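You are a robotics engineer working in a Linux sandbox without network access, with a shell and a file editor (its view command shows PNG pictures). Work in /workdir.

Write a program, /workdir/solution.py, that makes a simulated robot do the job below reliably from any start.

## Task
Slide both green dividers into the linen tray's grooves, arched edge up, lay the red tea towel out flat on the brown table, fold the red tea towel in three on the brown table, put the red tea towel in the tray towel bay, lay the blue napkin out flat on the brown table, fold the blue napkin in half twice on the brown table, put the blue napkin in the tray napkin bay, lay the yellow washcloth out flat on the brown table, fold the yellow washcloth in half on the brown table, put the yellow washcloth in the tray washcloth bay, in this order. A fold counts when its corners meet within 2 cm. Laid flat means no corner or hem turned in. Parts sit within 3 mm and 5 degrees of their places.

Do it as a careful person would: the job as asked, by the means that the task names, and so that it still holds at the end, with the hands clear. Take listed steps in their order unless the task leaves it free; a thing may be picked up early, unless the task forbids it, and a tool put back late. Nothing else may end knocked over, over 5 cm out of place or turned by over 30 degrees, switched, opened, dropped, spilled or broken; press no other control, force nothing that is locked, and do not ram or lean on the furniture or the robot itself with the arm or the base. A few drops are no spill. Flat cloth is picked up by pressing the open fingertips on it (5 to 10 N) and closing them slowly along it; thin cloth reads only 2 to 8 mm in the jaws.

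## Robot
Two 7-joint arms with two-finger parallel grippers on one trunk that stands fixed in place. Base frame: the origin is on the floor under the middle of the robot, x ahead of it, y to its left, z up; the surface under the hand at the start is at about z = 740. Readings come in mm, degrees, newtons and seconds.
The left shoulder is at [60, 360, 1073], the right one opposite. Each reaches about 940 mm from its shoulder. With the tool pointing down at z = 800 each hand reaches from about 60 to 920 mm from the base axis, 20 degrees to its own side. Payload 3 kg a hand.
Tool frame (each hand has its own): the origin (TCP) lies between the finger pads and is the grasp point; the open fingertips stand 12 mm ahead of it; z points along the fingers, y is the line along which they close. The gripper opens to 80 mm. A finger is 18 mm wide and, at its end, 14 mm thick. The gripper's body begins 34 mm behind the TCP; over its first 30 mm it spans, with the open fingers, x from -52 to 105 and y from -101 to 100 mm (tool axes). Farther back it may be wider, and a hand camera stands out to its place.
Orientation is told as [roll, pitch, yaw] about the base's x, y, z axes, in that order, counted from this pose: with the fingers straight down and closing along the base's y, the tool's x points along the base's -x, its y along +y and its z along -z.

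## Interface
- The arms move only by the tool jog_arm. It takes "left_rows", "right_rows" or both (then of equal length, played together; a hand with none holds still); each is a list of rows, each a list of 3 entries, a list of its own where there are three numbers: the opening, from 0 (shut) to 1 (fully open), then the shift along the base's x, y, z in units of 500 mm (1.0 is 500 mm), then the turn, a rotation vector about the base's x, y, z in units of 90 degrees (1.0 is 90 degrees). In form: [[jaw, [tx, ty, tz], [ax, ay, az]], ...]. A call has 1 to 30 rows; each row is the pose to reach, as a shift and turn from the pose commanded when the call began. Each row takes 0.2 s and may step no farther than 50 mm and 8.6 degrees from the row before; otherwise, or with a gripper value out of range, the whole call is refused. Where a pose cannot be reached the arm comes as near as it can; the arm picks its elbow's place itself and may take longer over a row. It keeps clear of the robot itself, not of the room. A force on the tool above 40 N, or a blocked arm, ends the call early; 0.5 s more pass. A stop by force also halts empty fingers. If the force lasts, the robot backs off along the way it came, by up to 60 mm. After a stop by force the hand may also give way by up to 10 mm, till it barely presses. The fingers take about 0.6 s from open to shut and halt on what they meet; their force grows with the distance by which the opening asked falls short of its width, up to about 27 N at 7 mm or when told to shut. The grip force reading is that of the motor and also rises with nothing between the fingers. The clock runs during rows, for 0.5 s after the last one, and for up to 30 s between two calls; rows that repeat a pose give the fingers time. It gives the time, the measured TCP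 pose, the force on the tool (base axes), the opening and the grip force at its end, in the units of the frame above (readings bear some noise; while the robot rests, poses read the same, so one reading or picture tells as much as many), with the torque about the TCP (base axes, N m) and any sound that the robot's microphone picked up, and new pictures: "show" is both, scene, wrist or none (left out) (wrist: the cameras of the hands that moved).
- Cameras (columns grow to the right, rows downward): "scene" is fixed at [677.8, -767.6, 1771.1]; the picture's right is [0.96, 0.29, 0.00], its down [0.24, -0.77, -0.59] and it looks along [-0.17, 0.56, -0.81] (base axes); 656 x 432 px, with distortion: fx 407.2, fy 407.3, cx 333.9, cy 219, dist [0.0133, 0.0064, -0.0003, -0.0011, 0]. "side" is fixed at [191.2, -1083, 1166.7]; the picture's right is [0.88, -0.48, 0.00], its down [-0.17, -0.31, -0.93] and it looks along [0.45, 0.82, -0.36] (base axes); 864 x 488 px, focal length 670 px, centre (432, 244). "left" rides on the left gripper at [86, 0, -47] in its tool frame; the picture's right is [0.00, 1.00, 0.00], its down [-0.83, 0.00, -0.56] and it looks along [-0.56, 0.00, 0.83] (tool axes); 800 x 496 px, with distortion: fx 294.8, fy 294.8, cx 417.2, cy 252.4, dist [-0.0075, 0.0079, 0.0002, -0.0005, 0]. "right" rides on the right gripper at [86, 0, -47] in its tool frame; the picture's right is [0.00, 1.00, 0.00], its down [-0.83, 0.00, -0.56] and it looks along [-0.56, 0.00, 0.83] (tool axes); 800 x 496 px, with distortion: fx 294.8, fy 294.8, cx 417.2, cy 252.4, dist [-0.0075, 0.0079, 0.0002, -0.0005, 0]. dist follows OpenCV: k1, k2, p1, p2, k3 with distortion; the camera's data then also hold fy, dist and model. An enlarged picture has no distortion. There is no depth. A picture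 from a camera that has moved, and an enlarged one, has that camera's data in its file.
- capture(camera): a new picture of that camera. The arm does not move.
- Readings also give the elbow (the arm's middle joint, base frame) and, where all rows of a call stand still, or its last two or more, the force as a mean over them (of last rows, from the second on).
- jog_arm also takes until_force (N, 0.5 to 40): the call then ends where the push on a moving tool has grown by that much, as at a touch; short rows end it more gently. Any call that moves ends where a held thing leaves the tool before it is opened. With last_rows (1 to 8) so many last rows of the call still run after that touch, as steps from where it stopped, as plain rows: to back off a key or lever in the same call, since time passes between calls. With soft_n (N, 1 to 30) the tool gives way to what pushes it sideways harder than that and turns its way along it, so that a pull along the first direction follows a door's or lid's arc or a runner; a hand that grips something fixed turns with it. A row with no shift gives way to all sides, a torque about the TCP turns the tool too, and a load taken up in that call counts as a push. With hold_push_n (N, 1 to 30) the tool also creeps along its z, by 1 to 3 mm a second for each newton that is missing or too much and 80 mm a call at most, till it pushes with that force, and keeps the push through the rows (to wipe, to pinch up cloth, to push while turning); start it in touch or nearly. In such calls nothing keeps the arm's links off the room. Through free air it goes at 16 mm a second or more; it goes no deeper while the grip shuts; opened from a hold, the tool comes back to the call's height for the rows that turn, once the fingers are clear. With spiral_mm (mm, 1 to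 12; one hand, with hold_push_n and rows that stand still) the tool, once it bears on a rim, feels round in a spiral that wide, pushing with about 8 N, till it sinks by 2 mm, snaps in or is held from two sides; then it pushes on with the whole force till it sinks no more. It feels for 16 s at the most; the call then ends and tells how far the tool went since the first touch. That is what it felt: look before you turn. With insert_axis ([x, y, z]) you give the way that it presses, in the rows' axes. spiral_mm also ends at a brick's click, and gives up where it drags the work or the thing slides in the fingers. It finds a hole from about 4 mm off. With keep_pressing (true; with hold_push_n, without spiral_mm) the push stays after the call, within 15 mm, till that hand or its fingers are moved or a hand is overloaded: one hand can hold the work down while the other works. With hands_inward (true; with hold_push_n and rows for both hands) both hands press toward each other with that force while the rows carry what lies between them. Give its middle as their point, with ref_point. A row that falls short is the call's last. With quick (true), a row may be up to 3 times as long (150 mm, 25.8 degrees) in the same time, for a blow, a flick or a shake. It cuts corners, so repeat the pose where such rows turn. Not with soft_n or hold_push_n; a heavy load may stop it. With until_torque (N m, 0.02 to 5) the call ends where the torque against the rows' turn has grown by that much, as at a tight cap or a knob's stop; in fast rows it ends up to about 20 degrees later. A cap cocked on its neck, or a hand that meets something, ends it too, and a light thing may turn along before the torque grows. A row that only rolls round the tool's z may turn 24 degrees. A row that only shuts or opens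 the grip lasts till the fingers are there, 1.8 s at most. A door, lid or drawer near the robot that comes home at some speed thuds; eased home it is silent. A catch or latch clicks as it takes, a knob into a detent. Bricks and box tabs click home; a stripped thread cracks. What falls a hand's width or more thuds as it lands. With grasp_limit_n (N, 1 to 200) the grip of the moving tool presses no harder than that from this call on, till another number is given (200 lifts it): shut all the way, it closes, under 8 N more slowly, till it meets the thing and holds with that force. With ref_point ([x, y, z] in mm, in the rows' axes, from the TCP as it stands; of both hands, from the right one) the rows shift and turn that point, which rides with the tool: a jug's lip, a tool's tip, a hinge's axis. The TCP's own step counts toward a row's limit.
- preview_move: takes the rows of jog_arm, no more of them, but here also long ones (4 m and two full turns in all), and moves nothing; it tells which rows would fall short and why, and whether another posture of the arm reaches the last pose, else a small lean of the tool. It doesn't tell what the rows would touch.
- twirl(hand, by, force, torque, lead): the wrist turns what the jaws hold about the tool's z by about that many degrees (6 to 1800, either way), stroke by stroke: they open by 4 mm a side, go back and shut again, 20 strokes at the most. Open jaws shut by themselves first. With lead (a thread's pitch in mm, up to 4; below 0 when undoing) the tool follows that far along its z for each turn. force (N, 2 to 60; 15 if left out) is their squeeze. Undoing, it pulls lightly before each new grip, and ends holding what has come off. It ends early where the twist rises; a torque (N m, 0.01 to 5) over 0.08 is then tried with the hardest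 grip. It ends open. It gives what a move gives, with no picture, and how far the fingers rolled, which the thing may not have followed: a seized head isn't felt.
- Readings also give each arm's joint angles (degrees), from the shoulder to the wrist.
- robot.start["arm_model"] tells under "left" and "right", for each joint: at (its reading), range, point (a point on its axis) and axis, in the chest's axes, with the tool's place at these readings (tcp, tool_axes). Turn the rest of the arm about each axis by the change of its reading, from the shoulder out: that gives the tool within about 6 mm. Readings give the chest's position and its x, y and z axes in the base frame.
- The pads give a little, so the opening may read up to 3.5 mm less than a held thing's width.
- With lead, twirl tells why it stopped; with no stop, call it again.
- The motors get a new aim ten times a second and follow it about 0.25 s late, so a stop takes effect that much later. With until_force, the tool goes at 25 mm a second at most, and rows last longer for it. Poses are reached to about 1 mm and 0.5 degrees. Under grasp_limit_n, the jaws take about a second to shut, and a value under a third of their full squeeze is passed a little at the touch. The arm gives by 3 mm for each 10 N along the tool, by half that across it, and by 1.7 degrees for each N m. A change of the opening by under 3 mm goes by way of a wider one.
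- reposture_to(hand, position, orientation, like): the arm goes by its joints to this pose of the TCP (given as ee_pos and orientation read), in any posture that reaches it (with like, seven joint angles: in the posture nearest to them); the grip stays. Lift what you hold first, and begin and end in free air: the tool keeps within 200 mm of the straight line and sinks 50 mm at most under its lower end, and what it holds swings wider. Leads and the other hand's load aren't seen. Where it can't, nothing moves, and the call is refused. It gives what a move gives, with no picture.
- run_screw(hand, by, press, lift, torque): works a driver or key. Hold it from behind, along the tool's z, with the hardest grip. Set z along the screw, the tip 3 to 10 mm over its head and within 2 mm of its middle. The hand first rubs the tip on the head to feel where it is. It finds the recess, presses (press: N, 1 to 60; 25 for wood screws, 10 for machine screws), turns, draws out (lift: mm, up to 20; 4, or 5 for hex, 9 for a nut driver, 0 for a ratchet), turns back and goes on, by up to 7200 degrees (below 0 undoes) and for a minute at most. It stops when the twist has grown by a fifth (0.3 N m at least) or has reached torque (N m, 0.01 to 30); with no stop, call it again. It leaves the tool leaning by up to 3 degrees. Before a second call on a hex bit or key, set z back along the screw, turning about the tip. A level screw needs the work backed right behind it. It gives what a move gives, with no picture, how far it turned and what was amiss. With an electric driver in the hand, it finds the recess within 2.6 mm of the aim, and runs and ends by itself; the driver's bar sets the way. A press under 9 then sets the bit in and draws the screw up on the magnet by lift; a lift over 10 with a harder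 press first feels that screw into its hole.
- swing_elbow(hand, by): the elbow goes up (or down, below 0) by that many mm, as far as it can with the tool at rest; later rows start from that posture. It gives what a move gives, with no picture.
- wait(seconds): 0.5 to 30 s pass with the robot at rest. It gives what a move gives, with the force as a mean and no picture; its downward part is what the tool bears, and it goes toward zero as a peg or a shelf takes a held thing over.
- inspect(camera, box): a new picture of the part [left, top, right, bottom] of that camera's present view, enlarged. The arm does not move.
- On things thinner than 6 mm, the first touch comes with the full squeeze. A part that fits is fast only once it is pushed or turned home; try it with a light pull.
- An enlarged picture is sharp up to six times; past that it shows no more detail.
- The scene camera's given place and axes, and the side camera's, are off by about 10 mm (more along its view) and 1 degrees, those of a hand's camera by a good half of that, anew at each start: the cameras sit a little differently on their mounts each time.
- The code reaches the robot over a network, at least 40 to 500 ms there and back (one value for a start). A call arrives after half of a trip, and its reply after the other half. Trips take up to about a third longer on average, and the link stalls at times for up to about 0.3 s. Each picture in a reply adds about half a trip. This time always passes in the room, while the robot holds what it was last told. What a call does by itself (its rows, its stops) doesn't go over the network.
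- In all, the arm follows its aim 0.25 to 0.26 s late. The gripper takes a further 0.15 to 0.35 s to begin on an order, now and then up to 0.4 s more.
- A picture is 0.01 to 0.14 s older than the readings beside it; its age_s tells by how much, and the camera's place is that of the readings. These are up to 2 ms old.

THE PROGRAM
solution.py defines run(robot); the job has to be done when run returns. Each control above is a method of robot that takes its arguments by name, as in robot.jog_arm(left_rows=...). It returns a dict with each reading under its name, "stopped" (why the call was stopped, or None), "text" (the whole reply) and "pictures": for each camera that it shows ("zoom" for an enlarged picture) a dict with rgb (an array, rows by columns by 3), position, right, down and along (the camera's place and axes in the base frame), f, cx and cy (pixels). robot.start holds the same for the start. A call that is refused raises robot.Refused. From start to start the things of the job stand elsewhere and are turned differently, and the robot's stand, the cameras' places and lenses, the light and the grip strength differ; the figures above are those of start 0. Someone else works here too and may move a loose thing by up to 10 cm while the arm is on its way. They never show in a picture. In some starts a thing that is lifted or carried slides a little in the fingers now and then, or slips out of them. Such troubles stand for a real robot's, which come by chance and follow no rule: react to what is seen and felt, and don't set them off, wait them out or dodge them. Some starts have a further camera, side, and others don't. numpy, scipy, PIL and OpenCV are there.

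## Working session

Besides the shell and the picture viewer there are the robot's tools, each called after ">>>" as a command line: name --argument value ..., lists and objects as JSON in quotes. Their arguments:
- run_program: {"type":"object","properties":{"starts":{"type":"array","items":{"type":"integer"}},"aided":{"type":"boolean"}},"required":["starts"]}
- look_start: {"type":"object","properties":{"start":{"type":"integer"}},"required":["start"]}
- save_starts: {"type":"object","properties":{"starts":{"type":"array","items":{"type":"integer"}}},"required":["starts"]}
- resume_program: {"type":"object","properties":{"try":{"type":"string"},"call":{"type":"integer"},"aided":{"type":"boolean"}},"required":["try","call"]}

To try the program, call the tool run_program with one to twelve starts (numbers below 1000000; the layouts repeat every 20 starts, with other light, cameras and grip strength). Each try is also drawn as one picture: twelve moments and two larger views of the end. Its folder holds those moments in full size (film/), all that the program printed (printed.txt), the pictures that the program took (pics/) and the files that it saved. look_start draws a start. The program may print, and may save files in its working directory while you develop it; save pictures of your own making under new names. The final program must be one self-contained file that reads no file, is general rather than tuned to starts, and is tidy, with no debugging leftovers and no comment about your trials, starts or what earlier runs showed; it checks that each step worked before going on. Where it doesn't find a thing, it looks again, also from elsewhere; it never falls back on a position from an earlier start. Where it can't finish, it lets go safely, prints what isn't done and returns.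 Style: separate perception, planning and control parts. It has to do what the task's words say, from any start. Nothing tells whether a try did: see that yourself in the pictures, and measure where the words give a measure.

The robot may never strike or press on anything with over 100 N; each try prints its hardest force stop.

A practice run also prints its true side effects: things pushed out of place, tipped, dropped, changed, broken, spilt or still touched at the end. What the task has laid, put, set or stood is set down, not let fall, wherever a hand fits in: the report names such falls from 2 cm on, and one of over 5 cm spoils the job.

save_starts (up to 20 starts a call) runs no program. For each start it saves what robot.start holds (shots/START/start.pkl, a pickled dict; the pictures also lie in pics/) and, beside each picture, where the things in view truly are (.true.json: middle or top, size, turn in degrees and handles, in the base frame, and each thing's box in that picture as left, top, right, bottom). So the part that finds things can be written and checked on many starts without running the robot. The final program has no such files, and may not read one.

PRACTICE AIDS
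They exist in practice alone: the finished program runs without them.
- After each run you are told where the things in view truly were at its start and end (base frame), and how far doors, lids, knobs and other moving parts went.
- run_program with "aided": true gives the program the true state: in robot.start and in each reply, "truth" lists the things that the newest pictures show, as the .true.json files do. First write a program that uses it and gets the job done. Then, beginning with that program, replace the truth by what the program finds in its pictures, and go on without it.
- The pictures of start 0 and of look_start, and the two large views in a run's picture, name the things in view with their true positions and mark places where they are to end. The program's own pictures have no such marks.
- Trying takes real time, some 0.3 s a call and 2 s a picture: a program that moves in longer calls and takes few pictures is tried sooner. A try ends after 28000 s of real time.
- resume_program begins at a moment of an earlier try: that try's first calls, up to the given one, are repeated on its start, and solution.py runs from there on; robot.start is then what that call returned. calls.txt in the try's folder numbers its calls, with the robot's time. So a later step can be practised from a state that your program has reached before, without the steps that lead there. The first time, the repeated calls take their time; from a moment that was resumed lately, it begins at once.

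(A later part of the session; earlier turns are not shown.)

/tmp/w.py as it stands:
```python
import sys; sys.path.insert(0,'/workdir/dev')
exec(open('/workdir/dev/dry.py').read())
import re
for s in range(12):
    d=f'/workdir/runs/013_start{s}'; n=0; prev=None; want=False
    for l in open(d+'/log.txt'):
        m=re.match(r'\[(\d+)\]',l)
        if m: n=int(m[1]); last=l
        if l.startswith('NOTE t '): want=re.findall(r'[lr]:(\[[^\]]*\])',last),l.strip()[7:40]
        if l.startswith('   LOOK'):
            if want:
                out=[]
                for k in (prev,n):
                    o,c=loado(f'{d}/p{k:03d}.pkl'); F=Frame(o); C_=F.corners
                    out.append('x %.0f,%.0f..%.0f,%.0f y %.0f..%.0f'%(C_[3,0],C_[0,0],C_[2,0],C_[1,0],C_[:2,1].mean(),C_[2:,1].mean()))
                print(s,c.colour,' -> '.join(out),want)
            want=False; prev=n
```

```bash
cd /workdir && cat src/b_camera.py src/e_plan.py
```

```text
# ======================================================================================
# Perception: cameras
# ======================================================================================

class View:
    """A hand camera's picture with its geometry, corrected by the camera's mount error."""

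    def __init__(self, picture, mount=np.zeros(6)):
        self.rgb = picture["rgb"]
        u, _, vt = np.linalg.svd(
            np.column_stack([picture["right"], picture["down"], picture["along"]]))
        self.at = np.array(picture["position"], float) + u @ vt @ mount[:3]
        self.axes = u @ vt @ Rotation.from_rotvec(mount[3:]).as_matrix()
        self.matrix = np.array([[picture["f"], 0, picture["cx"]],
                                [0, picture.get("fy", picture["f"]), picture["cy"]],
                                [0, 0, 1]], float)
        self.dist = np.array(picture.get("dist", np.zeros(5)), float)

    def slopes(self, points):
        """Where points lie on the image plane at unit distance."""
        local = (np.asarray(points, float) - self.at) @ self.axes
        return local[..., :2] / np.maximum(local[..., 2:], 1e-3)

    def slopes_of_pixels(self, pixels):
        pixels = np.asarray(pixels, float).reshape(-1, 1, 2)
        return cv2.undistortPoints(pixels, self.matrix, self.dist).reshape(-1, 2)

    def pixels(self, slopes):
        x, y = np.moveaxis(np.clip(slopes, -2.5, 2.5), -1, 0)
        k1, k2, p1, p2, k3 = self.dist
        r2 = x * x + y * y
        gain = 1 + r2 * (k1 + r2 * (k2 + r2 * k3))
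        bent = np.stack([x * gain + 2 * p1 * x * y + p2 * (r2 + 2 * x * x),
                         y * gain + 2 * p2 * x * y + p1 * (r2 + 2 * y * y)], -1)
        return bent * np.diag(self.matrix)[:2] + self.matrix[:2, 2]

    def sees(self, slopes):
        """True where the picture shows the room: within its frame and off the open fingers."""
        pixels = self.pixels(slopes)
        framed = ((pixels > 2) & (pixels < vec(*self.rgb.shape[1::-1]) - 3)).all(-1)
        fingers = (slopes[..., 1] > 0.25) & (abs(slopes[..., 0]) > 0.3) | (slopes[..., 1] > 0.7)
        return framed & ~fingers

    def rays(self, slopes):
        return lifted(slopes, 1) @ self.axes.T

    def on_level(self, slopes, z):
        """Where the rays through image points meet the level z."""
        rays = self.rays(slopes)
        return self.at[:2] + rays[..., :2] * (z - self.at[2]) / np.minimum(rays[..., 2:], -0.05)

    def colours(self, points):
        """The colours at a 2-D array of points, and where they are valid."""
        slopes = self.slopes(points)
        pixels = self.pixels(slopes).astype(np.float32)
        rgb = cv2.remap(self.rgb, pixels[..., 0], pixels[..., 1], cv2.INTER_CUBIC)
        return rgb, self.sees(slopes)


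class Plan:
    """A view redrawn as a map of one level; rows run along x and columns along y."""

    def __init__(self, view, centre, half, z, cell=1.0):
        self.origin, self.cell = np.asarray(centre, float)[:2] - half, cell
        steps = cell * np.arange(int(2 * half / cell))
        self.xy = self.origin + np.stack(np.meshgrid(steps, steps, indexing="ij"), -1)
        self.rgb, self.seen = view.colours(lifted(self.xy, z))

    def place(self, pixels):
        return self.origin + self.cell * np.asarray(pixels, float)[..., ::-1]

    def pixel(self, xy):
        return ((np.asarray(xy, float) - self.origin) / self.cell)[..., ::-1]


def morph(mask, operation, radius):
    disk = cv2.getStructuringElement(cv2.MORPH_ELLIPSE, (2 * radius + 1,) * 2)
    return cv2.morphologyEx(mask.astype(np.uint8), operation, disk) > 0


def contours(mask):
    found = cv2.findContours(mask.astype(np.uint8), cv2.RETR_EXTERNAL, cv2.CHAIN_APPROX_NONE)[0]
    return [contour[:, 0] for contour in found]


def match_features(views, centre):
    """Rows of (view, other view, image point, other image point) that show the same spot."""
    sift = cv2.SIFT_create(1500, contrastThreshold=0.008)
    features = []
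    for view in views:
        plan = Plan(view, centre, 420, NOMINAL_TABLE + 5)
        spots, marks = sift.detectAndCompute(cv2.cvtColor(plan.rgb, cv2.COLOR_RGB2GRAY),
                                             morph(plan.seen, cv2.MORPH_ERODE, 8).astype(np.uint8))
        xy = plan.place(np.reshape([spot.pt for spot in spots], (-1, 2)))
        features.append((xy, marks, view.slopes(lifted(xy, NOMINAL_TABLE + 5))))
    rows = []
    for (i, a), (j, b) in itertools.combinations(enumerate(features), 2):
        if min(len(a[0]), len(b[0])) < 2:
            continue
        near = np.linalg.norm(a[0][:, None] - b[0][None], axis=2) < 45
        for pair in cv2.BFMatcher().knnMatch(a[1], b[1], k=2, mask=near.astype(np.uint8)):
            if len(pair) == 2 and pair[0].distance < min(260, 0.7 * pair[1].distance):
                rows.append((i, j, *a[2][pair[0].queryIdx], *b[2][pair[0].trainIdx]))
    return np.reshape(rows, (-1, 6))


def calibrate(pictures, centre):
    """The mount error under which one camera's rays meet best, and the heights they meet at."""
    views = [View(picture) for picture in pictures]
    matches = match_features(views, centre)
    if len(matches) < 40:
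        return None, None
    i, j = matches[:, :2].astype(int).T
    axes, places = np.array([v.axes for v in views]), np.array([v.at for v in views])

    def meet(mount):
        at = places + axes @ mount[:3]
        turned = axes @ Rotation.from_rotvec(mount[3:]).as_matrix()
        a = np.einsum("nij,nj->ni", turned[i], lifted(matches[:, 2:4], 1))
        b = np.einsum("nij,nj->ni", turned[j], lifted(matches[:, 4:6], 1))
        normal, base = np.cross(a, b), at[j] - at[i]
        sine = np.linalg.norm(normal, axis=1)
        depth = (np.cross(base, b) * normal).sum(1) / sine ** 2
        return (base * normal).sum(1) / sine, at[i, 2] + a[:, 2] * depth, sine

    usual = vec(5, 5, 10, 0.01, 0.01, 0.01)
    mount = np.zeros(6)
    for scale in (4, 1.5, 0.5):
        mount = least_squares(lambda m: np.r_[meet(m)[0], 0.5 * m / usual], mount,
                              loss="cauchy", f_scale=scale, x_scale=usual).x
    gaps, heights, sine = meet(mount)
    return mount, heights[(abs(gaps) < 1) & (sine > 0.2)]


def table_height(heights):
    """The level near the nominal one at which most matched spots lie."""
    levels = NOMINAL_TABLE + np.arange(-25, 25, 0.5)
    level = levels[np.argmax((abs(heights[:, None] - levels) < 2).sum(0))]
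    return float(np.median(heights[abs(heights - level) < 3]))


# ======================================================================================
# Planning: reach, viewpoints and divider grasps
# ======================================================================================

def stretch(hand, pose):
    """The distance from shoulder to wrist with the tool at this pose."""
    span = pose.at - WRIST_BACK * pose.axes[:, 2] - SHOULDER[hand]
    along = span @ pose.axes[:, 2]
    return math.hypot(along, math.sqrt(max(span @ span - along ** 2, 0)) - WRIST_ASIDE)


def reach_margin(hand, pose):
    return ARM_LENGTH - stretch(hand, pose)


def within_reach(hand, pose):
    """The pose, moved in or out at its height if the arm cannot stretch or fold that far."""
    outward = unit(lifted(pose.at - WRIST_BACK * pose.axes[:, 2] - SHOULDER[hand], 0))
    for _ in range(8):
        now = stretch(hand, pose)
        if ARM_FOLDED - 6 <= now <= ARM_LENGTH - 4:
            break
        pose = Pose(pose.at + outward * (np.clip(now, ARM_FOLDED - 6, ARM_LENGTH - 4) - now), pose.axes)
    return pose


def easy_yaw(hand, at):
    """The yaw at which the last joint stands in the middle of its range."""
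    return heading(at[:2] - SHOULDER[hand][:2]) + (-45 if hand == "left" else 45)


def twist(hand, pose):
    """How far the tool is turned from its easy yaw; the wrist allows about 160 either way."""
    forward = -pose.axes[:2, 0] - left_of(pose.axes[:2, 1])
    return (heading(forward) - easy_yaw(hand, pose.at) + 180) % 360 - 180


def feasible(hand, pose):
    return ARM_FOLDED < stretch(hand, pose) < ARM_LENGTH - 6 and abs(twist(hand, pose)) < 157


def upright_posture(model, chest, hand, pose):
    """The joint angles that give this tool pose with the elbow straight up."""
    def miss(free):
        at, axes = vec(*model["tcp"]), np.transpose(model["tool_axes"])
        changes = np.insert(free, 2, 0) - model["at"]
        for point, axis, change in reversed(list(zip(model["point"], model["axis"], changes))):
            rotation = turn(axis, change)
            at, axes = point + rotation @ (at - point), rotation @ axes
        return np.r_[chest + at - pose.at, 200 * Rotation.from_matrix(axes @ pose.axes.T).as_rotvec()]

    bearing = heading(pose.at - SHOULDER[hand]) * model["axis"][0][2]
    guess = vec(bearing, 0, 110, 0, 70, -45 + twist(hand, pose) * model["axis"][6][2])
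    return np.insert(least_squares(miss, guess).x, 2, 0)


def flipped(pose):
    """The same grasp with the two fingers changing places."""
    return Pose(pose.at, pose.axes * (-1, -1, 1))


def viewpoint(target, height, yaw, pitch):
    """The tool pose whose camera looks at a target from this height above it."""
    axes = tool(yaw, pitch)
    along = axes @ CAMERA_ALONG
    return Pose(target + along * height / along[2] - axes @ CAMERA_AT, axes)


def overhead(hand, target, height, yaw, pitch=32):
    """A viewpoint within reach, with the picture's rows level with yaw or its opposite."""
    for lower in np.arange(1, 0.5, -0.05):
        for slant, angle in itertools.product((0, 8, 16), (yaw, yaw + 180)):
            pose = viewpoint(target, height * lower, angle, pitch - slant)
            if feasible(hand, pose):
                return pose
    return viewpoint(target, height, yaw, pitch)


def compose(a, b):
    return Pose(a.at + a.axes @ b.at, a.axes @ b.axes)


def inverse(pose):
    return Pose(-pose.axes.T @ pose.at, pose.axes.T)


def is_standing(divider):
    return divider.axes[2, 2] > 0.94 and abs(divider.axes[2, 0]) < 0.2


def is_seated(divider, tray, side, floor_z):
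    """True if the divider stands in that groove, both ends down, arch up."""
    feet = divider.at + np.array([(0, end * DIVIDER_LENGTH / 2, -DIVIDER_HEIGHT / 2)
                                  for end in (-1, 1)]) @ divider.axes.T
    off = feet[:, :2] - tray.groove(side)
    return (is_standing(divider) and abs(off @ tray.along).max() < 5
            and abs(feet[:, 2] - floor_z).max() < 6)


def top_grasp(divider, shifts=(0, 15, 30, 45)):
    """The right hand's grasp on a standing divider's top, as near its middle as reach allows."""
    along = divider.axes[:, 1] * np.sign(divider.axes[:2, 1] @ (vec(0, 1) + 0.01))
    across = unit(np.cross(along, UP))
    arch = np.cross(across, along)
    for shift in shifts:
        tilt, lean = min(shift / 4, 10), 3 * (shift > 40)
        axes = (turn(across, tilt) @ turn(along, -lean)
                @ np.column_stack([-along, -across, -arch]))
        grasp = Pose(divider.at - shift * along + (10 + tilt / 2) * arch, axes)
        if reach_margin("right", grasp) > 5:
            break
    return grasp


def crosswise_grasp(divider, table_z):
    """A grasp from above across the middle of a divider that lies or leans anyhow."""
    along = divider.axes[:, 1]
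    across = unit(np.cross(along, UP))
    half_height = abs(divider.axes[2, ::2]) @ (DIVIDER_THICK / 2, DIVIDER_HEIGHT / 2)
    tips = max(divider.at[2] - min(half_height, 8) + 1, table_z + 1.5)
    return Pose(lifted(divider.at, tips + FINGERTIP),
                np.column_stack([along, across, np.cross(along, across)]))


def end_grasp(divider, table_z):
    """The left hand's grasp across a flat divider from which a quarter turn stands it up."""
    arch = unit(lifted(divider.axes[:, 2], 0))
    outward = np.cross(UP, arch)
    tips = max(divider.at[2] - DIVIDER_THICK / 2, table_z) + 1
    return Pose(lifted(divider.at + 92 * outward, tips + FINGERTIP),
                np.column_stack([outward, arch, -UP]))


def held_pose(hand_pose, divider, width):
    """The divider in the tool's frame once pads that far apart have squared and centred it."""
    held = compose(inverse(hand_pose), divider)
    gripped = held.axes[:, 0 if width < 25 else 2]
    gripped = gripped * np.sign(gripped[1])
    square = turn(np.cross(gripped, (0, 1, 0)), math.degrees(math.acos(min(gripped[1], 1))))
    return Pose(square @ held.at * (1, 0, 1), square @ held.axes)


def divider_over_groove(tray, side, sense, shift, foot_z, tilt):
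    """A divider above a groove, shifted along it and tilted so that its right end is lower."""
    along = lifted(tray.across * np.sign(tray.across[1]), 0)
    across = np.cross(along, UP)
    axes = turn(across, tilt) @ np.column_stack([sense * across, sense * along, UP])
    foot = lifted(tray.groove(side), foot_z) + shift * along
    return Pose(foot + axes[:, 2] * DIVIDER_HEIGHT / 2, axes)


def divider_on_table(divider, spot, table_z):
    """Where to set down a held divider: on its foot, or flat with its arch away from the robot."""
    rise = divider.axes[2, 2]
    if abs(rise) < 0.7:
        face = UP * np.sign(divider.axes[2, 0])
        axes = np.column_stack([face, np.cross((1, 0, 0), face), (1, 0, 0)])
    else:
        along = vec(0, np.sign(divider.axes[1, 1]), 0)
        arch = UP if rise > 0 else turn((0, 1, 0), -30) @ -UP
        axes = np.column_stack([np.cross(along, arch), along, arch])
    return Pose(lifted(spot, table_z - (divider_corners() @ axes.T)[:, 2].min()), axes)


def rest_border(dividers):
    """The largest y that the rest under these standing dividers can reach."""
    return max(d.at[1] + abs(d.axes[1, :2]) @ (REST_WIDTH / 2 - 24, REST_LENGTH / 2)
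               for d in dividers)
```

```bash
cd /workdir && cat dev/x6.py dev/dbg2.py dev/debug.py dev/dc.py dev/build.sh dev/dry.py dev/w.py dev/ev.py dev/ed.py dev/keys.py; ls runs
```

```text
def NIPS(c,layers):
    return dict(A=Nip(28,40,.5,0,5),B=Nip(28,40,.5,0,12),C=Nip(28,40,.5,0,24),G=Nip(55,70,.5,0,9),S=Nip(17,35,0,0,8),D=Nip(0,35,0,0,7),E=Nip(0,35,0,0,20),
                F=Nip(0,35,0,layers*c.thick-0.3,7),H=Nip(16,50,.5,0,9))
def wide(arms,hands,tag):
    for h in hands:
        p=SPY[0].r.inspect(camera=h,box=[167,168,667,478])['pictures']['zoom']
        cv2.imwrite(f'f{SPY[0].n:03d}_{tag}_{h[0]}.jpg',cv2.resize(p['rgb'][:,:,::-1],(500,310),interpolation=cv2.INTER_AREA))
WAY=dict(n=(-1,0),f=(1,0),l=(0,1),r=(0,-1))
# per start: cloth, steps.  Tw? = trial at a side with a nip, F? = next fold, S? = stow
PLAN={0:[(TOWEL,'F F SD'),(WASHCLOTH,'F SF')],1:[(TOWEL,'F F SF'),(WASHCLOTH,'F SD')],2:[(TOWEL,'F F SB'),(WASHCLOTH,'F SB')],
      3:[(TOWEL,'F F TlA TrC TfD TlG TrS TfB SE')],4:[(TOWEL,'F F TlB TrG TfF TlC TrH TfH SH')],
      5:[(NAPKIN,'F FD SF'),(WASHCLOTH,'F TlB TrG SD')],6:[(NAPKIN,'F FF SD'),(WASHCLOTH,'F SF')],7:[(NAPKIN,'F FS SB'),(WASHCLOTH,'F SH')],8:[(NAPKIN,'F FE SE'),(WASHCLOTH,'F SD')],
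      9:[(NAPKIN,'F TfA TlC TfG TrD FD TnD TnB SH')],10:[(NAPKIN,'F TfB TlS TfE TrF FH TnF TnG SD')],11:[(WASHCLOTH,'F TlA TrC TlD SD'),(NAPKIN,'F TfC TlG TfH FF TnH SF')]}
def EXP(robot,key):
    arms,scene=quick_scene(robot); L=Linen(arms,scene); H=L.hands
    plan=PLAN[key]; L.waiting=[c for c,_ in plan]+[c for c in CLOTHS if c not in dict(plan)]; n={}
    ClothHands.DROP=16.*(key%2)
    def mark(what,hands):
        who=sys._getframe(1).f_code.co_name
        if who=='lay_in':
            if what!='down': far_snap(np.mean([arms.pose(h).at for h in hands],0)-(0,0,70),what,170)
            if what!='in': wide(arms,list(hands),what)
            log('NOTE',what,[arms.width(h) for h in hands])
        elif what=='laid' and who=='turn_over': wide(arms,list(hands),'turn'); log('NOTE t ',[arms.width(h) for h in hands],[arms.force(h) for h in hands])
    H.mark=mark
    lk=ClothHands.look
    def look(s,c):
        if arms.reading['t']>720: raise Unfinished('time')
        o=lk(s,c); LAST['cov']=coverage(o,c); return o
    ClothHands.look=look
    global is_flat
    fl=is_flat
    def is_flat(o,c):
        if fl(o,c): return True
        f=Frame(o); LAST['near']+=coverage(o,c)>0.88
        return LAST['near']>2 and abs(f.sides-(c.width,c.length)*2).max()<32 and f.cut.max()<22 and f.bulge<18
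    def trial(cloth,o,side,name,layers):
        f=Frame(o,WAY[side]); p=middle_pinch(o,*f.tips[1:3]); g=plan_single(p,L.z); nip=NIPS(cloth,layers)[name]
        if not (g and H.hover(g)): return log('NOTE noreach')
        if not H.pinch(cloth,g,nip,layers): return log('NOTE trial',cloth.colour,layers,side,name,'missed')
        (h,),at=g,p.at+p.inward*(nip.deeper-nip.drift*nip.opening); w=arms.width(h)
        way=lambda *pts:in_step(*(carried(g,at+r*p.inward,L.z+z) for r,z in pts))
        arms.move(way((3,22),(18,45),(35,60)),step=22,hold=1); wide(arms,[h],f'T{layers}{side}{name}'); log('NOTE trial',cloth.colour,layers,side,name,w,arms.width(h))
        arms.move(way((18,25),(0,layers*cloth.thick+5)),step=18); H.let_go(g,-30*p.inward,24)
    for cloth,steps in plan:
        try:
            LAST['near']=0
            o=L.flatten(cloth); log('NOTE FLAT'); folds=list(cloth.folds); layers=1
            for step in steps.split():
                for _ in range(3):
                    LAST['tag']=step
                    if step[0]=='T': trial(cloth,o,step[1],step[2],layers); ok=True
                    elif step[0]=='F': ok=L.fold(cloth,o,folds[0],NIPS(cloth,layers)[step[1]] if step[1:] else HEM_NIP)
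                    else:
                        ok=L.stow(cloth,o,NIPS(cloth,layers)[step[1]])
                        if ok: break
                    H.places[cloth]=o.centre; o=H.look(cloth); log('NOTE',LAST['text'])
                    if ok: break
                if step[0]=='F': layers=folds.pop(0).layers
            bay=scene.tray.bay(CLOTHS.index(cloth))
            v=arms.view_from('right',overhead('right',lifted(bay,750),330,180),0.72); truth(cloth,'bay')
            pickle.dump((v.__dict__,scene.tray.middle,scene.tray.angle),open(f'bay_{cloth.colour}.pkl','wb'))
            cv2.imwrite(f'b{SPY[0].n:03d}{cloth.colour[0]}{step}.jpg',Plan(v,bay,190,755).rgb[:,:,::-1])
        except Unfinished as e:
            log('Unfinished:',e); break
        L.waiting.remove(cloth)
        if arms.reading['t']>600: break
# ---- cloth dev hooks
def snap(arms,hands,tag):
    for h in hands:
        p=SPY[0].r.inspect(camera=h,box=[267,230,567,416])['pictures']['zoom']
        cv2.imwrite(f'f{SPY[0].n:03d}_{tag}_{h[0]}.jpg',cv2.resize(p['rgb'][:,:,::-1],(400,248),interpolation=cv2.INTER_AREA))
def far_snap(at,tag,half=230):
    "zoom of the fixed cameras round a place; refreshes the truth"
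    for cam in ('scene','side'):
        c=SPY[0].start['pictures'].get(cam)
        if not c: continue
        d=at-vec(*c['position']); z=d@c['along']; u=c['cx']+c['f']*(d@c['right'])/z; v=c['cy']+c['f']*(d@c['down'])/z; r=c['f']*half/z
        H,W=c['rgb'].shape[:2]; u=np.clip(u,r*1.2,W-r*1.2); v=np.clip(v,r,H-r)
        p=SPY[0].inspect(camera=cam,box=[int(u-r*1.2),int(v-r),int(u+r*1.2),int(v+r)])['pictures']['zoom']
        cv2.imwrite(f's{SPY[0].n:03d}_{tag}_{cam}.jpg',cv2.resize(p['rgb'][:,:,::-1],(480,400),interpolation=cv2.INTER_AREA))
LAST={}
def _looked(o,s,cloth):
    f=Frame(o); sides=[round(x) for x in f.sides]
    log('   LOOK',cloth.colour,'area %.3f'%(o.area/cloth.length/cloth.width),'sides',sides,'cut',f.cut.round(),'bulge',round(f.bulge),'at',o.centre)
    LAST.update(o=o,name=f'o{SPY[0].n:03d}{cloth.colour[0]}.jpg',text=' '.join(map(str,sides))+' c%d '%f.cut.max()+LAST.pop('tag',''))
    draw(o,LAST['name'],text=LAST['text'])
    if SAVE: pickle.dump((cv2.imencode('.png',o.plan.rgb)[1],o.plan.origin,np.packbits(o.plan.seen),cloth.colour,s.scene.near_x,s.scene.wall_y),open(f'p{SPY[0].n:03d}.pkl','wb'))
SAVE=True
wrap(ClothHands,'look',_looked)
_hold=ClothHands.holding
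def _holding(s,cloth,hands):
    LAST['w']=[s.arms.width(h) for h in hands]; return _hold(s,cloth,hands)
ClothHands.holding=_holding
def _pinched(r,s,cloth,grips,*a,**k):
    who=sys._getframe(2).f_code.co_name; P=[g.pinch for g in grips.values()]
    log('   PINCH',who,r,LAST.pop('w',None))
    if 'o' in LAST: draw(LAST['o'],LAST['name'],marks=[p.at for p in P],lines=[(p.at,p.at-30*p.inward) for p in P],text=LAST['text']+' '+who[:6]+('' if r else ' X'))
wrap(ClothHands,'pinch',_pinched)
def quick_scene(robot):
    arms=Arms(robot); scene=Scene(arms); scene.survey()
    arms.go("left", HOME["left"]); DividerFitter(arms, scene).fit_both()
    log('scene',scene.table_z,scene.near_x,scene.wall_y,scene.rest_y)
    return arms,scene
def truth(cloth,tag=''):
    t=SPY[0].T.get(cloth.name); log('   TRUTH',tag,cloth.colour,{k:v for k,v in (t or {}).items() if k not in('name','box')})
# ---- dev harness
import pickle, sys, traceback, os
np.set_printoptions(precision=1,suppress=True,linewidth=200)
_LOG=[]
def log(*a):
    if not _LOG: _LOG.append(open('log.txt','w'))
    print(*a,file=_LOG[0],flush=True)
class Spy:
    def __init__(s,r): s.r=r; s.start=r.start; s.Refused=r.Refused; s.n=0; s.T={}
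    def __getattr__(s,name):
        def f(**kw):
            try: r=getattr(s.r,name)(**kw); s.n+=1
            except s.Refused as e: log('   REFUSED',name,str(e)[:200]); raise
            for t in r.get('truth') or []: s.T[t['name']]=t
            who=[]; fr=sys._getframe(1)
            while fr and len(who)<2:
                c=fr.f_code.co_name
                if c not in ('move','go','rise','view','picture','view_from','f','<listcomp>','<dictcomp>') and not c.startswith('_'): who.append(c)
                fr=fr.f_back
            if 'left_ee_pos' in r:
                hs=[h for h in HANDS if h+'_rows' in kw] or HANDS
                log(f"[{s.n}] {'<'.join(who)} t={r['t']:.1f}",*[k[:4] for k in kw if 'rows' not in k],('STOP '+r['stopped'][8:100]) if r['stopped'] else '',*[f"{h[0]}:{r[h+'_ee_pos']}{r[h+'_orientation']} F{np.array(r[h+'_contact_force'])} w{r[h+'_gripper_width']} J{[round(a) for a in r[h+'_joint angles']]} E{[round(a) for a in r[h+'_elbow']]}".replace(', ',',') for h in hs],*[(k+str(r[k]))[:150] for k in r if 'reach' in k or 'sound' in k or 'short' in k])
            else: log(f"[{s.n}] {name} {'<'.join(who)}")
            return r
        return f
def which(robot):
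    return min(KEYS,key=lambda k:size(vec(*KEYS[k])-robot.start['right_ee_pos'][:2]))
def wrap(owner,name,after):
    g=owner[name] if isinstance(owner,dict) else getattr(owner,name)
    def _w(*a,**k):
        r=g(*a,**k); after(r,*a,**k); return r
    if isinstance(owner,dict): owner[name]=_w
    else: setattr(owner,name,_w)
SPY=[]
def dump(name,x): pickle.dump(x,open(f'{name}{SPY[0].n:03d}.pkl','wb'))
def _fd(r,views,z):
    for p in r: log('    DIV',p.at,'yaw %.1f'%((heading(p.axes[:,1]))%180-90),'arch',p.axes[:,2]*57.3)
wrap(globals(),'find_dividers',_fd)
wrap(globals(),'fit_tray',lambda r,*a: log('    TRAY',r and (r.middle,round(r.angle,2))))
_run=run
def run(robot):
    s=Spy(robot); SPY.append(s)
    try: EXP(s,which(robot)) if 'EXP' in globals() else _run(s)
    except Exception: log(traceback.format_exc()); print(traceback.format_exc()[-300:])
def draw(o,name=None,marks=(),lines=(),text=''):
    im=o.plan.rgb[:,:,::-1].copy(); im[~o.plan.seen]//=3
    P=lambda xy: tuple(int(v) for v in np.round(o.plan.pixel(xy)))
    cv2.polylines(im,[np.round(o.plan.pixel(o.points)).astype(np.int32)],True,(0,255,0),1)
    for c in o.tips:
        cv2.circle(im,P(c.at),3,(255,255,0),1)
        if c.trueness>0.05 or c.angle<80: cv2.putText(im,f"{c.angle:.0f}/{c.trueness:.1f}",tuple(np.array(P(c.at-c.inward*20))-[30,-5]),0,0.55,(255,255,255),1,cv2.LINE_AA)
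    for p in marks: cv2.circle(im,P(p),7,(255,0,255),2)
    for a,b in lines: cv2.line(im,P(a),P(b),(255,0,255),3)
    q=np.array(P(o.centre))+300; im=np.pad(im,((300,300),(300,300),(0,0)))[q[1]-250:q[1]+250,q[0]-280:q[0]+280].copy()
    cv2.putText(im,text,(5,490),0,0.8,(0,0,0),4,cv2.LINE_AA); cv2.putText(im,text,(5,490),0,0.8,(255,255,255),2,cv2.LINE_AA)
    if name: cv2.imwrite(name,im)
    return im
def tile(ims,cols,w):
    ims=[cv2.resize(i,(w,w*ims[0].shape[0]//ims[0].shape[1]),interpolation=cv2.INTER_AREA) for i in ims]
    ims+=[ims[0]*0]*(-len(ims)%cols)
    return np.vstack([np.hstack(ims[k:k+cols]) for k in range(0,len(ims),cols)])
#!/bin/bash
# build.sh [experiment file]: dev build with logging
cd /workdir; cat src/*.py dev/keys.py dev/debug.py dev/dc.py dev/dbg2.py $@ > solution.py; python3 -m py_compile solution.py && python3 -m pyflakes solution.py 2>/dev/null | head -20
# dry run of the cloth moves against a perfect fake robot, on a saved outline
import sys,pickle,glob,numpy as np
src=open('/workdir/solution.py').read(); exec(src)
os.chdir('/tmp')
class Fake:
    Refused=Exception
    def __init__(s):
        s.start=pickle.load(open('/workdir/shots/0/start.pkl','rb')); s.r=dict(s.start); s.P={h:Pose(vec(*s.start[h+'_ee_pos']),tool()) for h in HANDS}; s.worst=[]
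    def inspect(s,**kw): return {'pictures':{'zoom':s.start['pictures']['left']}}
    def capture(s,**kw): return s.inspect()
    def preview_move(s,**kw): return {'text':'ok'}
    def reposture_to(s,hand,position,orientation,like):
        r,p,y=orientation; s.P[hand]=Pose(vec(*position),tool(y,p,r)); s.r[hand+'_ee_pos']=position; s.r[hand+'_orientation']=orientation; s.r['t']+=2.5; s.r['stopped']=None
        return dict(s.r)
    def jog_arm(s,**kw):
        n=0
        for h in HANDS:
            rows=kw.get(h+'_rows')
            if not rows: continue
            b=s.P[h]; prev=b; n=len(rows); assert n<=30
            for j,t,a in rows:
                p=Pose(b.at+500*vec(*t),Rotation.from_rotvec(vec(*a)*90,degrees=True).as_matrix()@b.axes)
                assert 0<=j<=1 and size(p.at-prev.at)<=50 and angle_of(p.axes@prev.axes.T)<=8.6,(j,size(p.at-prev.at),angle_of(p.axes@prev.axes.T)); prev=p
                if reach_margin(h,p)<3 or abs(twist(h,p))>158: s.worst.append((sys._getframe(3).f_code.co_name,h,p.at.round(),round(reach_margin(h,p)),round(twist(h,p))))
            s.P[h]=p; s.r[h+'_ee_pos']=p.at.tolist(); s.r[h+'_orientation']=Rotation.from_matrix(p.axes@np.diag([-1.,1,-1])).as_euler('xyz',degrees=True).tolist(); s.r[h+'_gripper_width']=max(80*j,3)
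        s.r['t']+=0.2*n+0.8; s.r['stopped']=None
        return dict(s.r)

def rect(x0,x1,y0,y1):
    p=Plan.__new__(Plan); p.origin=vec(100,-300); p.cell=1.; st=np.arange(860.); p.xy=p.origin+np.stack(np.meshgrid(st,st,indexing='ij'),-1); p.seen=np.ones((860,860),bool); p.rgb=np.zeros((860,860,3),np.uint8)
    return Outline(p,(p.xy[...,0]>x0)&(p.xy[...,0]<x1)&(p.xy[...,1]>y0)&(p.xy[...,1]<y1))
C={c.colour:c for c in CLOTHS}
def loadp(f):
    png,origin,seen,colour,nx,wy=pickle.load(open(f,'rb'))
    p=Plan.__new__(Plan); p.origin=origin; p.cell=1.; st=np.arange(860.); p.xy=p.origin+np.stack(np.meshgrid(st,st,indexing='ij'),-1)
    p.seen=np.unpackbits(seen)[:860*860].reshape(860,860)>0; p.rgb=cv2.imdecode(png,1)
    x,y=np.moveaxis(p.xy,-1,0); area=(x>nx+3)&(x<nx+690)&(y<wy-4)&(y>-310)
    return p,area,C[colour]
def loado(f):
    p,area,c=loadp(f); m=cloth_mask(p,c.colour,area); return (None if m is None else Outline(p,m)),c
def fake(ry=-30):
    fk=Fake(); sp=Spy(fk); SPY[:]=[sp]; arms=Arms(sp); sc=Scene(arms); sc.table_z,sc.near_x,sc.wall_y,sc.rest_y,sc.tray=740,300,628,ry,Tray((625,-480),0)
    sc.first_views['left']=View(fk.start['pictures']['left']); return fk,Linen(arms,sc)
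import sys; RUN=sys.argv[1]; ST=sys.argv[2:] or range(12)
exec(open('/workdir/dev/dry.py').read())
import re
for s in ST:
    d=f'/workdir/runs/{RUN}_start{s}'; n=0; prev=None; want=False
    for l in open(d+'/log.txt'):
        m=re.match(r'\[(\d+)\]',l)
        if m: n=int(m[1])
        if 'carry<turn_over' in l: end=[vec(*eval(x)) for x in re.findall(r' [lr]:(\[[^\]]*\])',l)]
        if 'pinch<turn_over' in l and 'hold inse' in l: beg=[vec(*eval(x)) for x in re.findall(r' [lr]:(\[[^\]]*\])',l)]
        if l.startswith('NOTE t '): want=l.strip()[7:19]
        if l.startswith('   LOOK'):
            if want:
                way=unit((np.mean(beg,0)-np.mean(end,0))[:2]); (o,c),(o2,_)=loado(f'{d}/p{prev:03d}.pkl'),loado(f'{d}/p{n:03d}.pkl')
                F,G=Frame(o,way),Frame(o2,way); on=unit(F.corners[[0,3]].mean(0)-F.corners[1:3].mean(0)); B=np.array([on,left_of(on)])
                print(s,c.colour[0],want,'ang %4.0f'%((heading(on)+45)%90-45),'len',F.sides[1::2].round(),'->',G.sides[1::2].round(),'static corners moved',*((G.corners-F.corners)[[0,3]]@B.T).round(),'wid',F.sides[::2].round(),G.sides[::2].round())
            want=False; prev=n
import sys,re
r=sys.argv[1]
for s in sys.argv[2:]:
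    out=[];t=0; txt=open(f'/workdir/runs/{r}_start{s}/log.txt').read()
    for l in txt[txt.find('\nscene'):].split('\n'):
        l=l.strip()
        if l.startswith('LOOK'):
            m=re.match(r'LOOK (\w)\w+ area (\S+)',l); out.append(f'{m[1]}{float(m[2])*100:.0f}')
        elif l.startswith('PINCH'):
            w=l.split(); out.append({'turn_over':'F','spread':'S','trail':'T','shift':'sh','peel':'P'}.get(w[1],w[1])+('X'+''.join(w[3:]) if w[2]=='False' else ''))
        elif 'out of reach' in l: out.append('REACH'+l.split()[0])
        elif 'REFUSED' in l: out.append('ref')
        elif 'STOP' in l and 'changed by' not in l: out.append('!'+l.split()[0]+('force' if 'limit' in l else '' if 'left the' in l else 'block' if 'blocked' in l else '?'))
        elif l.startswith('NOTE') and not re.match(r'NOTE [st] ',l): out.append('{'+l[5:]+'}')
        elif 'Unfinished:' in l or 'Error' in l: out.append('<'+l[-40:].replace('Unfinished: ','')+'>')
        m=re.search(r' t=([\d.]+)',l)
        if m: t=m[1]
    print(s+':',' '.join(out),'t='+t)
def sub(f,a,b):
    f='/workdir/'+f; s=open(f).read(); assert s.count(a)==1,(f,s.count(a),a); open(f,'w').write(s.replace(a,b))
def between(f,a,b,new):
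    f='/workdir/'+f; s=open(f).read(); assert s.count(a)==1,(f,s.count(a),a); i=s.index(a); j=s.index(b,i) if b else len(s); open(f,'w').write(s[:i]+new+s[j:])
KEYS={0: (525, -180), 1: (478, -216), 2: (470, -249), 3: (536, -213), 4: (522, -206), 5: (550, -297), 6: (629, -230), 7: (615, -296), 8: (564, -305), 9: (498, -179), 10: (511, -266), 11: (559, -203), 12: (603, -265), 13: (614, -231), 14: (658, -238), 15: (625, -206), 16: (514, -193), 17: (597, -324), 18: (495, -273), 19: (501, -213)}
002_start0
003_start1
003_start12
003_start13
003_start2
003_start4
003_start8
004_start0
004_start10
004_start11
004_start5
004_start6
004_start7
005_start0
005_start10
005_start11
005_start15
005_start16
005_start17
005_start19
005_start2
005_start5
005_start6
005_start7
005_start9
006_start5
007_start0
007_start10
007_start13
007_start16
007_start18
007_start2
007_start4
007_start5
007_start6
007_start7
007_start8
007_start9
008_start0
008_start1
008_start11
008_start12
008_start14
008_start15
008_start17
008_start19
008_start3
008_start7
008_start8
008_start9
009_start0
009_start1
009_start10
009_start11
009_start2
009_start3
009_start4
009_start5
009_start6
009_start7
009_start8
009_start9
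010_start0
010_start1
010_start10
010_start11
010_start2
010_start3
010_start4
010_start5
010_start6
010_start7
010_start8
010_start9
011_start0
011_start1
012_start0
012_start1
012_start2
012_start3
012_start4
012_start5
013_start0
013_start1
013_start10
013_start11
013_start2
013_start3
013_start4
013_start5
013_start6
013_start7
013_start8
013_start9
014_start0
014_start1
014_start2
014_start3
014_start4
014_start5
015_start0
015_start1
015_start10
015_start11
015_start2
015_start3
015_start4
015_start5
015_start6
015_start7
015_start8
015_start9
```

```bash
cd /workdir && cat dev/folds.py dev/sheet.py dev/crop.py dev/pick.py; ls runs/015_start0 runs/015_start5; python3 dev/ev.py 015 0 1 2 5 6 7
```

```text
import sys,re,glob
r=sys.argv[1]; col=sys.argv[2]
for s in sys.argv[3:] or range(12):
    n=0; want=False; d=f'/workdir/runs/{r}_start{s}'
    for l in open(d+'/log.txt'):
        m=re.match(r'\[(\d+)\]',l)
        if m: n=int(m[1])
        if l.startswith('NOTE t '): want=glob.glob(f'{d}/f{n:03d}_turn*')
        m=re.match(r'   LOOK (\w)',l)
        if m and want:
            if m[1] in col: print(want[0],f'{d}/o{n:03d}{m[1]}.jpg')
            want=False
import sys,glob,cv2,numpy as np,os
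# sheet.py out cols width patterns...
out,cols,w=sys.argv[1],int(sys.argv[2]),int(sys.argv[3]); fs=[f for p in sys.argv[4:] for f in sorted(glob.glob(p))]
ims=[]
for f in fs:
    im=cv2.imread(f); im=cv2.resize(im,(w,int(im.shape[0]*w/im.shape[1])),interpolation=cv2.INTER_AREA)
    lab=os.path.basename(os.path.dirname(f)).split('start')[-1]+' '+os.path.basename(f)[:-4]
    cv2.putText(im,lab,(3,14),0,0.45,(0,0,0),3); cv2.putText(im,lab,(3,14),0,0.45,(255,255,255),1); ims.append(im)
H=max(i.shape[0] for i in ims); ims=[np.pad(i,((0,H-i.shape[0]),(0,0),(0,0))) for i in ims]
while len(ims)%cols: ims.append(ims[0]*0)
cv2.imwrite(out,np.vstack([np.hstack(ims[i:i+cols]) for i in range(0,len(ims),cols)])); print(len(fs))
# crop.py out cols half scale pkl...: enlarged plan pictures round the cloth
import sys,os
A=sys.argv[1:]; cwd=os.getcwd()
exec(open('/workdir/dev/dry.py').read()); os.chdir(cwd)
ims=[]; h=int(A[2]); k=float(A[3])
for f in A[4:]:
    f=f if f.endswith('pkl') else os.path.dirname(f)+'/p'+os.path.basename(f)[1:4]+'.pkl'
    o,c=loado(f); q=np.round(o.plan.pixel(o.centre)).astype(int)+300
    im=np.pad(o.plan.rgb[:,:,::-1],((300,300),(300,300),(0,0)))[q[1]-h:q[1]+h,q[0]-h:q[0]+h]
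    im=cv2.resize(im,None,fx=k,fy=k,interpolation=cv2.INTER_CUBIC); cv2.putText(im,f.split('start')[-1][:-4],(3,14),0,0.5,(255,255,255),1); ims.append(im)
cv2.imwrite(A[0],tile(ims,int(A[1]),ims[0].shape[1]))
# pick.py run colour mincov maxcov [starts]: look pictures in order
import sys,re,glob
r,col,lo,hi=sys.argv[1],sys.argv[2],float(sys.argv[3]),float(sys.argv[4])
for s in sys.argv[5:] or range(12):
    n=0
    for l in open(f'/workdir/runs/{r}_start{s}/log.txt'):
        m=re.match(r'\[(\d+)\]',l)
        if m: n=int(m[1])
        m=re.match(r'   LOOK (\w)\w+ area (\S+)',l)
        if m and m[1] in col and lo<=float(m[2])<=hi: print(f'/workdir/runs/{r}_start{s}/o{n:03d}{m[1]}.jpg')
runs/015_start0:
b175rSD.jpg
b252ySF.jpg
bay_red.pkl
bay_yellow.pkl
calls.txt
f137_turn_l.jpg
f137_turn_r.jpg
f149_turn_l.jpg
f149_turn_r.jpg
f163_hang_l.jpg
f163_hang_r.jpg
f168_down_l.jpg
f168_down_r.jpg
f227_turn_l.jpg
f227_turn_r.jpg
f241_hang_r.jpg
f246_down_r.jpg
film
film.png
log.txt
o071b.jpg
o081r.jpg
o092y.jpg
o102r.jpg
o117r.jpg
o132r.jpg
o144r.jpg
o156r.jpg
o179y.jpg
o190y.jpg
o205y.jpg
o222y.jpg
o234y.jpg
p071.pkl
p081.pkl
p092.pkl
p102.pkl
p117.pkl
p132.pkl
p144.pkl
p156.pkl
p179.pkl
p190.pkl
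p205.pkl
p222.pkl
p234.pkl
pics
printed.txt
s162_hang_scene.jpg
s163_hang_side.jpg
s166_in_scene.jpg
s167_in_side.jpg
s240_hang_scene.jpg
s241_hang_side.jpg
s244_in_scene.jpg
s245_in_side.jpg
solution.py

runs/015_start5:
b182bSF.jpg
b288ySD.jpg
bay_blue.pkl
bay_yellow.pkl
calls.txt
f133_turn_l.jpg
f133_turn_r.jpg
f156_turn_l.jpg
f156_turn_r.jpg
f171_hang_r.jpg
f176_down_r.jpg
f239_turn_l.jpg
f239_turn_r.jpg
f250_T2lB_l.jpg
f262_T2rG_l.jpg
f277_hang_r.jpg
f282_down_r.jpg
film
film.png
log.txt
o067r.jpg
o077b.jpg
o088y.jpg
o098b.jpg
o114b.jpg
o128b.jpg
o140b.jpg
o151b.jpg
o163b.jpg
o186y.jpg
o197y.jpg
o207y.jpg
o219y.jpg
o234y.jpg
o246y.jpg
o257y.jpg
o269y.jpg
p067.pkl
p077.pkl
p088.pkl
p098.pkl
p114.pkl
p128.pkl
p140.pkl
p151.pkl
p163.pkl
p186.pkl
p197.pkl
p207.pkl
p219.pkl
p234.pkl
p246.pkl
p257.pkl
p269.pkl
pics
printed.txt
s170_hang_scene.jpg
s171_hang_side.jpg
s174_in_scene.jpg
s175_in_side.jpg
s276_hang_scene.jpg
s277_hang_side.jpg
s280_in_scene.jpg
s281_in_side.jpg
solution.py
0: b39 sh r20 T y42 sh r38 S r60 S r101 {FLAT} F r68 {261 278 255 277 c5 F} F r33 {257 126 260 137 c2 F} lay_in {hang [3.5, 1.7]} {in [3.5, 1.7]} {down [3.5, 1.7]} y28 T y56 T y47 ref S ![214] y104 {FLAT} F y55 {270 136 263 142 c5 F} lay_in {hang [4.4]} {in [4.3]} {down [4.3]} t=659.0
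1: b39 sh r20 T y41 sh r38 S r56 S r98 S r98 S r96 {FLAT} F r63 {258 267 253 250 c4 F} F r32 {260 131 262 126 c4 F} lay_in {hang [4.7, 2.6]} {in [4.7, 2.6]} {down [4.6, 2.6]} y32 T y47 S y63 ![233] S ![235] y41 ref S y47 S y86 ![279] S ![281] <time> t=723.2
2: b38 sh r20 T y40 sh r38 S r54 S r99 {FLAT} F r67 {259 275 251 279 c7 F} FX[2.5,0.0] r66 {260 280 250 270 c7 F} FX[2.6,0.2] r66 {261 285 250 261 c10 F} FX[2.6,0.0] r64 {262 289 249 251 c10 F} ![198] lay_in {hang [2.5, 2.2]} {in [2.5, 2.2]} {down [2.5, 2.2]} y32 T y50 ref ref T y52 ref SX[6.4,0.2] y52 T y75 S <time> t=730.0
5: r20 sh b39 T y41 sh b40 ref S b98 S b99 {FLAT} F b50 {134 297 148 296 c8 F} FX[1.7,0.3] b48 {146 272 148 280 c12 FD} F b26 {151 142 150 145 c4 FD} ![167] lay_in {hang [10.6]} {in [10.7]} {down [10.7]} y29 T y38 TX[0.1] y38 T y54 S y104 {FLAT} F y54 {264 136 266 137 c10 F} trial {trial yellow 2 l B 4.3 4.7} y52 {258 138 262 131 c4 TlB} ![260] trial {trial yellow 2 r G 9.1 8.3} y46 {219 137 242 134 c8 TrG} ![273] lay_in {hang [4.6]} {in [4.5]} {down [4.5]} t=721.9
6: r20 sh b40 T y42 sh b45 S b60 ref ![169]force ![170]force S b97 {FLAT} F b52 {149 298 146 292 c7 F} ![197] ![198]force F b27 {155 144 157 151 c12 FF} lay_in {hang [3.1]} {in [3.1]} {down [3.1]} y29 T y57 T y84 S y79 S y104 {FLAT} FX[4.0,2.2] <time> t=729.4
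7: r20 sh b39 T y41 sh b47 S b98 S b99 {FLAT} F b50 {138 294 149 295 c8 F} F b25 {151 134 146 149 c7 FS} lay_in {hang [1.8]} {in [1.8]} {down [1.8]} y28 TX[0.2] y28 T y52 ref S y102 {FLAT} F y53 {261 136 271 131 c4 F} lay_in {hang [8.5]} {in [8.4]} {down [8.0]} t=630.4
```

```bash
cd /workdir && python3 dev/w.py 015
```

```text
0 r  [2.1, 1.9]  ang    0 len [413. 417.] -> [277. 278.] static corners moved [-1. -2.] [0. 0.] wid [257. 254.] [255. 261.]
0 r  [2.4, 2.4]  ang    1 len [278. 277.] -> [126. 137.] static corners moved [-9. -5.] [56.  7.] wid [261. 255.] [257. 260.]
0 y  [3.2, 2.4]  ang    8 len [270. 269.] -> [142. 136.] static corners moved [61.  1.] [40.  1.] wid [264. 256.] [263. 270.]
1 r  [3.2, 2.3]  ang    0 len [397. 397.] -> [250. 267.] static corners moved [-0. -1.] [-1. -2.] wid [252. 255.] [253. 258.]
1 r  [4.5, 2.9]  ang   -2 len [267. 250.] -> [131. 126.] static corners moved [-3. -1.] [10. -3.] wid [258. 253.] [259. 262.]
2 r  [1.6, 1.7]  ang   -5 len [412. 411.] -> [279. 275.] static corners moved [-2. -1.] [0. 1.] wid [253. 255.] [251. 259.]
3 r  [2.1, 2.3]  ang    2 len [416. 412.] -> [279. 274.] static corners moved [-5. -4.] [-5. -6.] wid [253. 253.] [255. 258.]
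3 r  [2.6, 2.5]  ang    0 len [274. 279.] -> [133. 132.] static corners moved [ 3. -1.] [53.  1.] wid [258. 255.] [263. 260.]
4 r  [1.8, 1.9]  ang    1 len [412. 415.] -> [279. 274.] static corners moved [-1. -1.] [-0. -2.] wid [254. 253.] [254. 260.]
4 r  [2.3, 1.9]  ang    0 len [274. 279.] -> [131. 131.] static corners moved [ 1. -0.] [51.  0.] wid [260. 254.] [265. 260.]
5 b  [2.3, 2.1]  ang   -0 len [296. 289.] -> [134. 148.] static corners moved [-5.  8.] [ 2. -2.] wid [285. 285.] [296. 297.]
5 b  [2.0, 2.1]  ang    1 len [280. 272.] -> [145. 142.] static corners moved [5. 6.] [12.  4.] wid [148. 146.] [150. 151.]
5 y  [3.8, 3.2]  ang    0 len [271. 269.] -> [137. 136.] static corners moved [60.  1.] [36. -4.] wid [259. 259.] [266. 264.]
6 b  [1.5, 2.1]  ang    0 len [283. 290.] -> [149. 146.] static corners moved [21. -1.] [-2. -6.] wid [285. 282.] [292. 298.]
6 b  [2.2, 1.6]  ang   -6 len [292. 298.] -> [151. 144.] static corners moved [19.  1.] [ 5. -9.] wid [146. 149.] [157. 155.]
7 b  [2.3, 2.1]  ang    1 len [295. 288.] -> [138. 149.] static corners moved [-7.  7.] [ 5. -2.] wid [285. 285.] [295. 294.]
7 b  [1.6, 3.0]  ang    3 len [295. 294.] -> [149. 134.] static corners moved [  4. -10.] [-7. -6.] wid [149. 138.] [146. 151.]
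7 y  [4.4, 5.1]  ang   -1 len [264. 270.] -> [131. 136.] static corners moved [62.  1.] [ 45. -11.] wid [259. 253.] [271. 261.]
8 b  [2.2, 2.0]  ang    2 len [295. 283.] -> [148. 143.] static corners moved [-6.  7.] [10.  5.] wid [289. 284.] [291. 295.]
8 b  [2.1, 1.7]  ang    6 len [291. 295.] -> [149. 153.] static corners moved [8. 9.] [13.  3.] wid [143. 148.] [148. 146.]
9 b  [2.3, 2.1]  ang   -6 len [288. 290.] -> [141. 147.] static corners moved [-4.  3.] [12. -1.] wid [291. 287.] [296. 297.]
9 b  [2.0, 2.3]  ang    5 len [266. 248.] -> [151. 128.] static corners moved [25. -4.] [21. -6.] wid [150. 137.] [153. 149.]
10 b  [2.4, 2.0]  ang   -1 len [293. 290.] -> [147. 145.] static corners moved [-1.  4.] [ 9. -1.] wid [295. 292.] [300. 295.]
10 b  [3.1, 3.2]  ang    4 len [299. 257.] -> [143. 143.] static corners moved [ 1. -2.] [13. -2.] wid [145. 144.] [142. 151.]
11 y  [2.9, 2.8]  ang    0 len [268. 268.] -> [138. 134.] static corners moved [45.  2.] [69.  5.] wid [261. 252.] [259. 263.]
11 b  [1.9, 2.1]  ang    3 len [294. 287.] -> [145. 146.] static corners moved [4. 0.] [5. 2.] wid [288. 291.] [286. 301.]
11 b  [2.3, 1.9]  ang   -0 len [251. 292.] -> [142. 157.] static corners moved [57.  4.] [25. -7.] wid [139. 130.] [150. 146.]
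```

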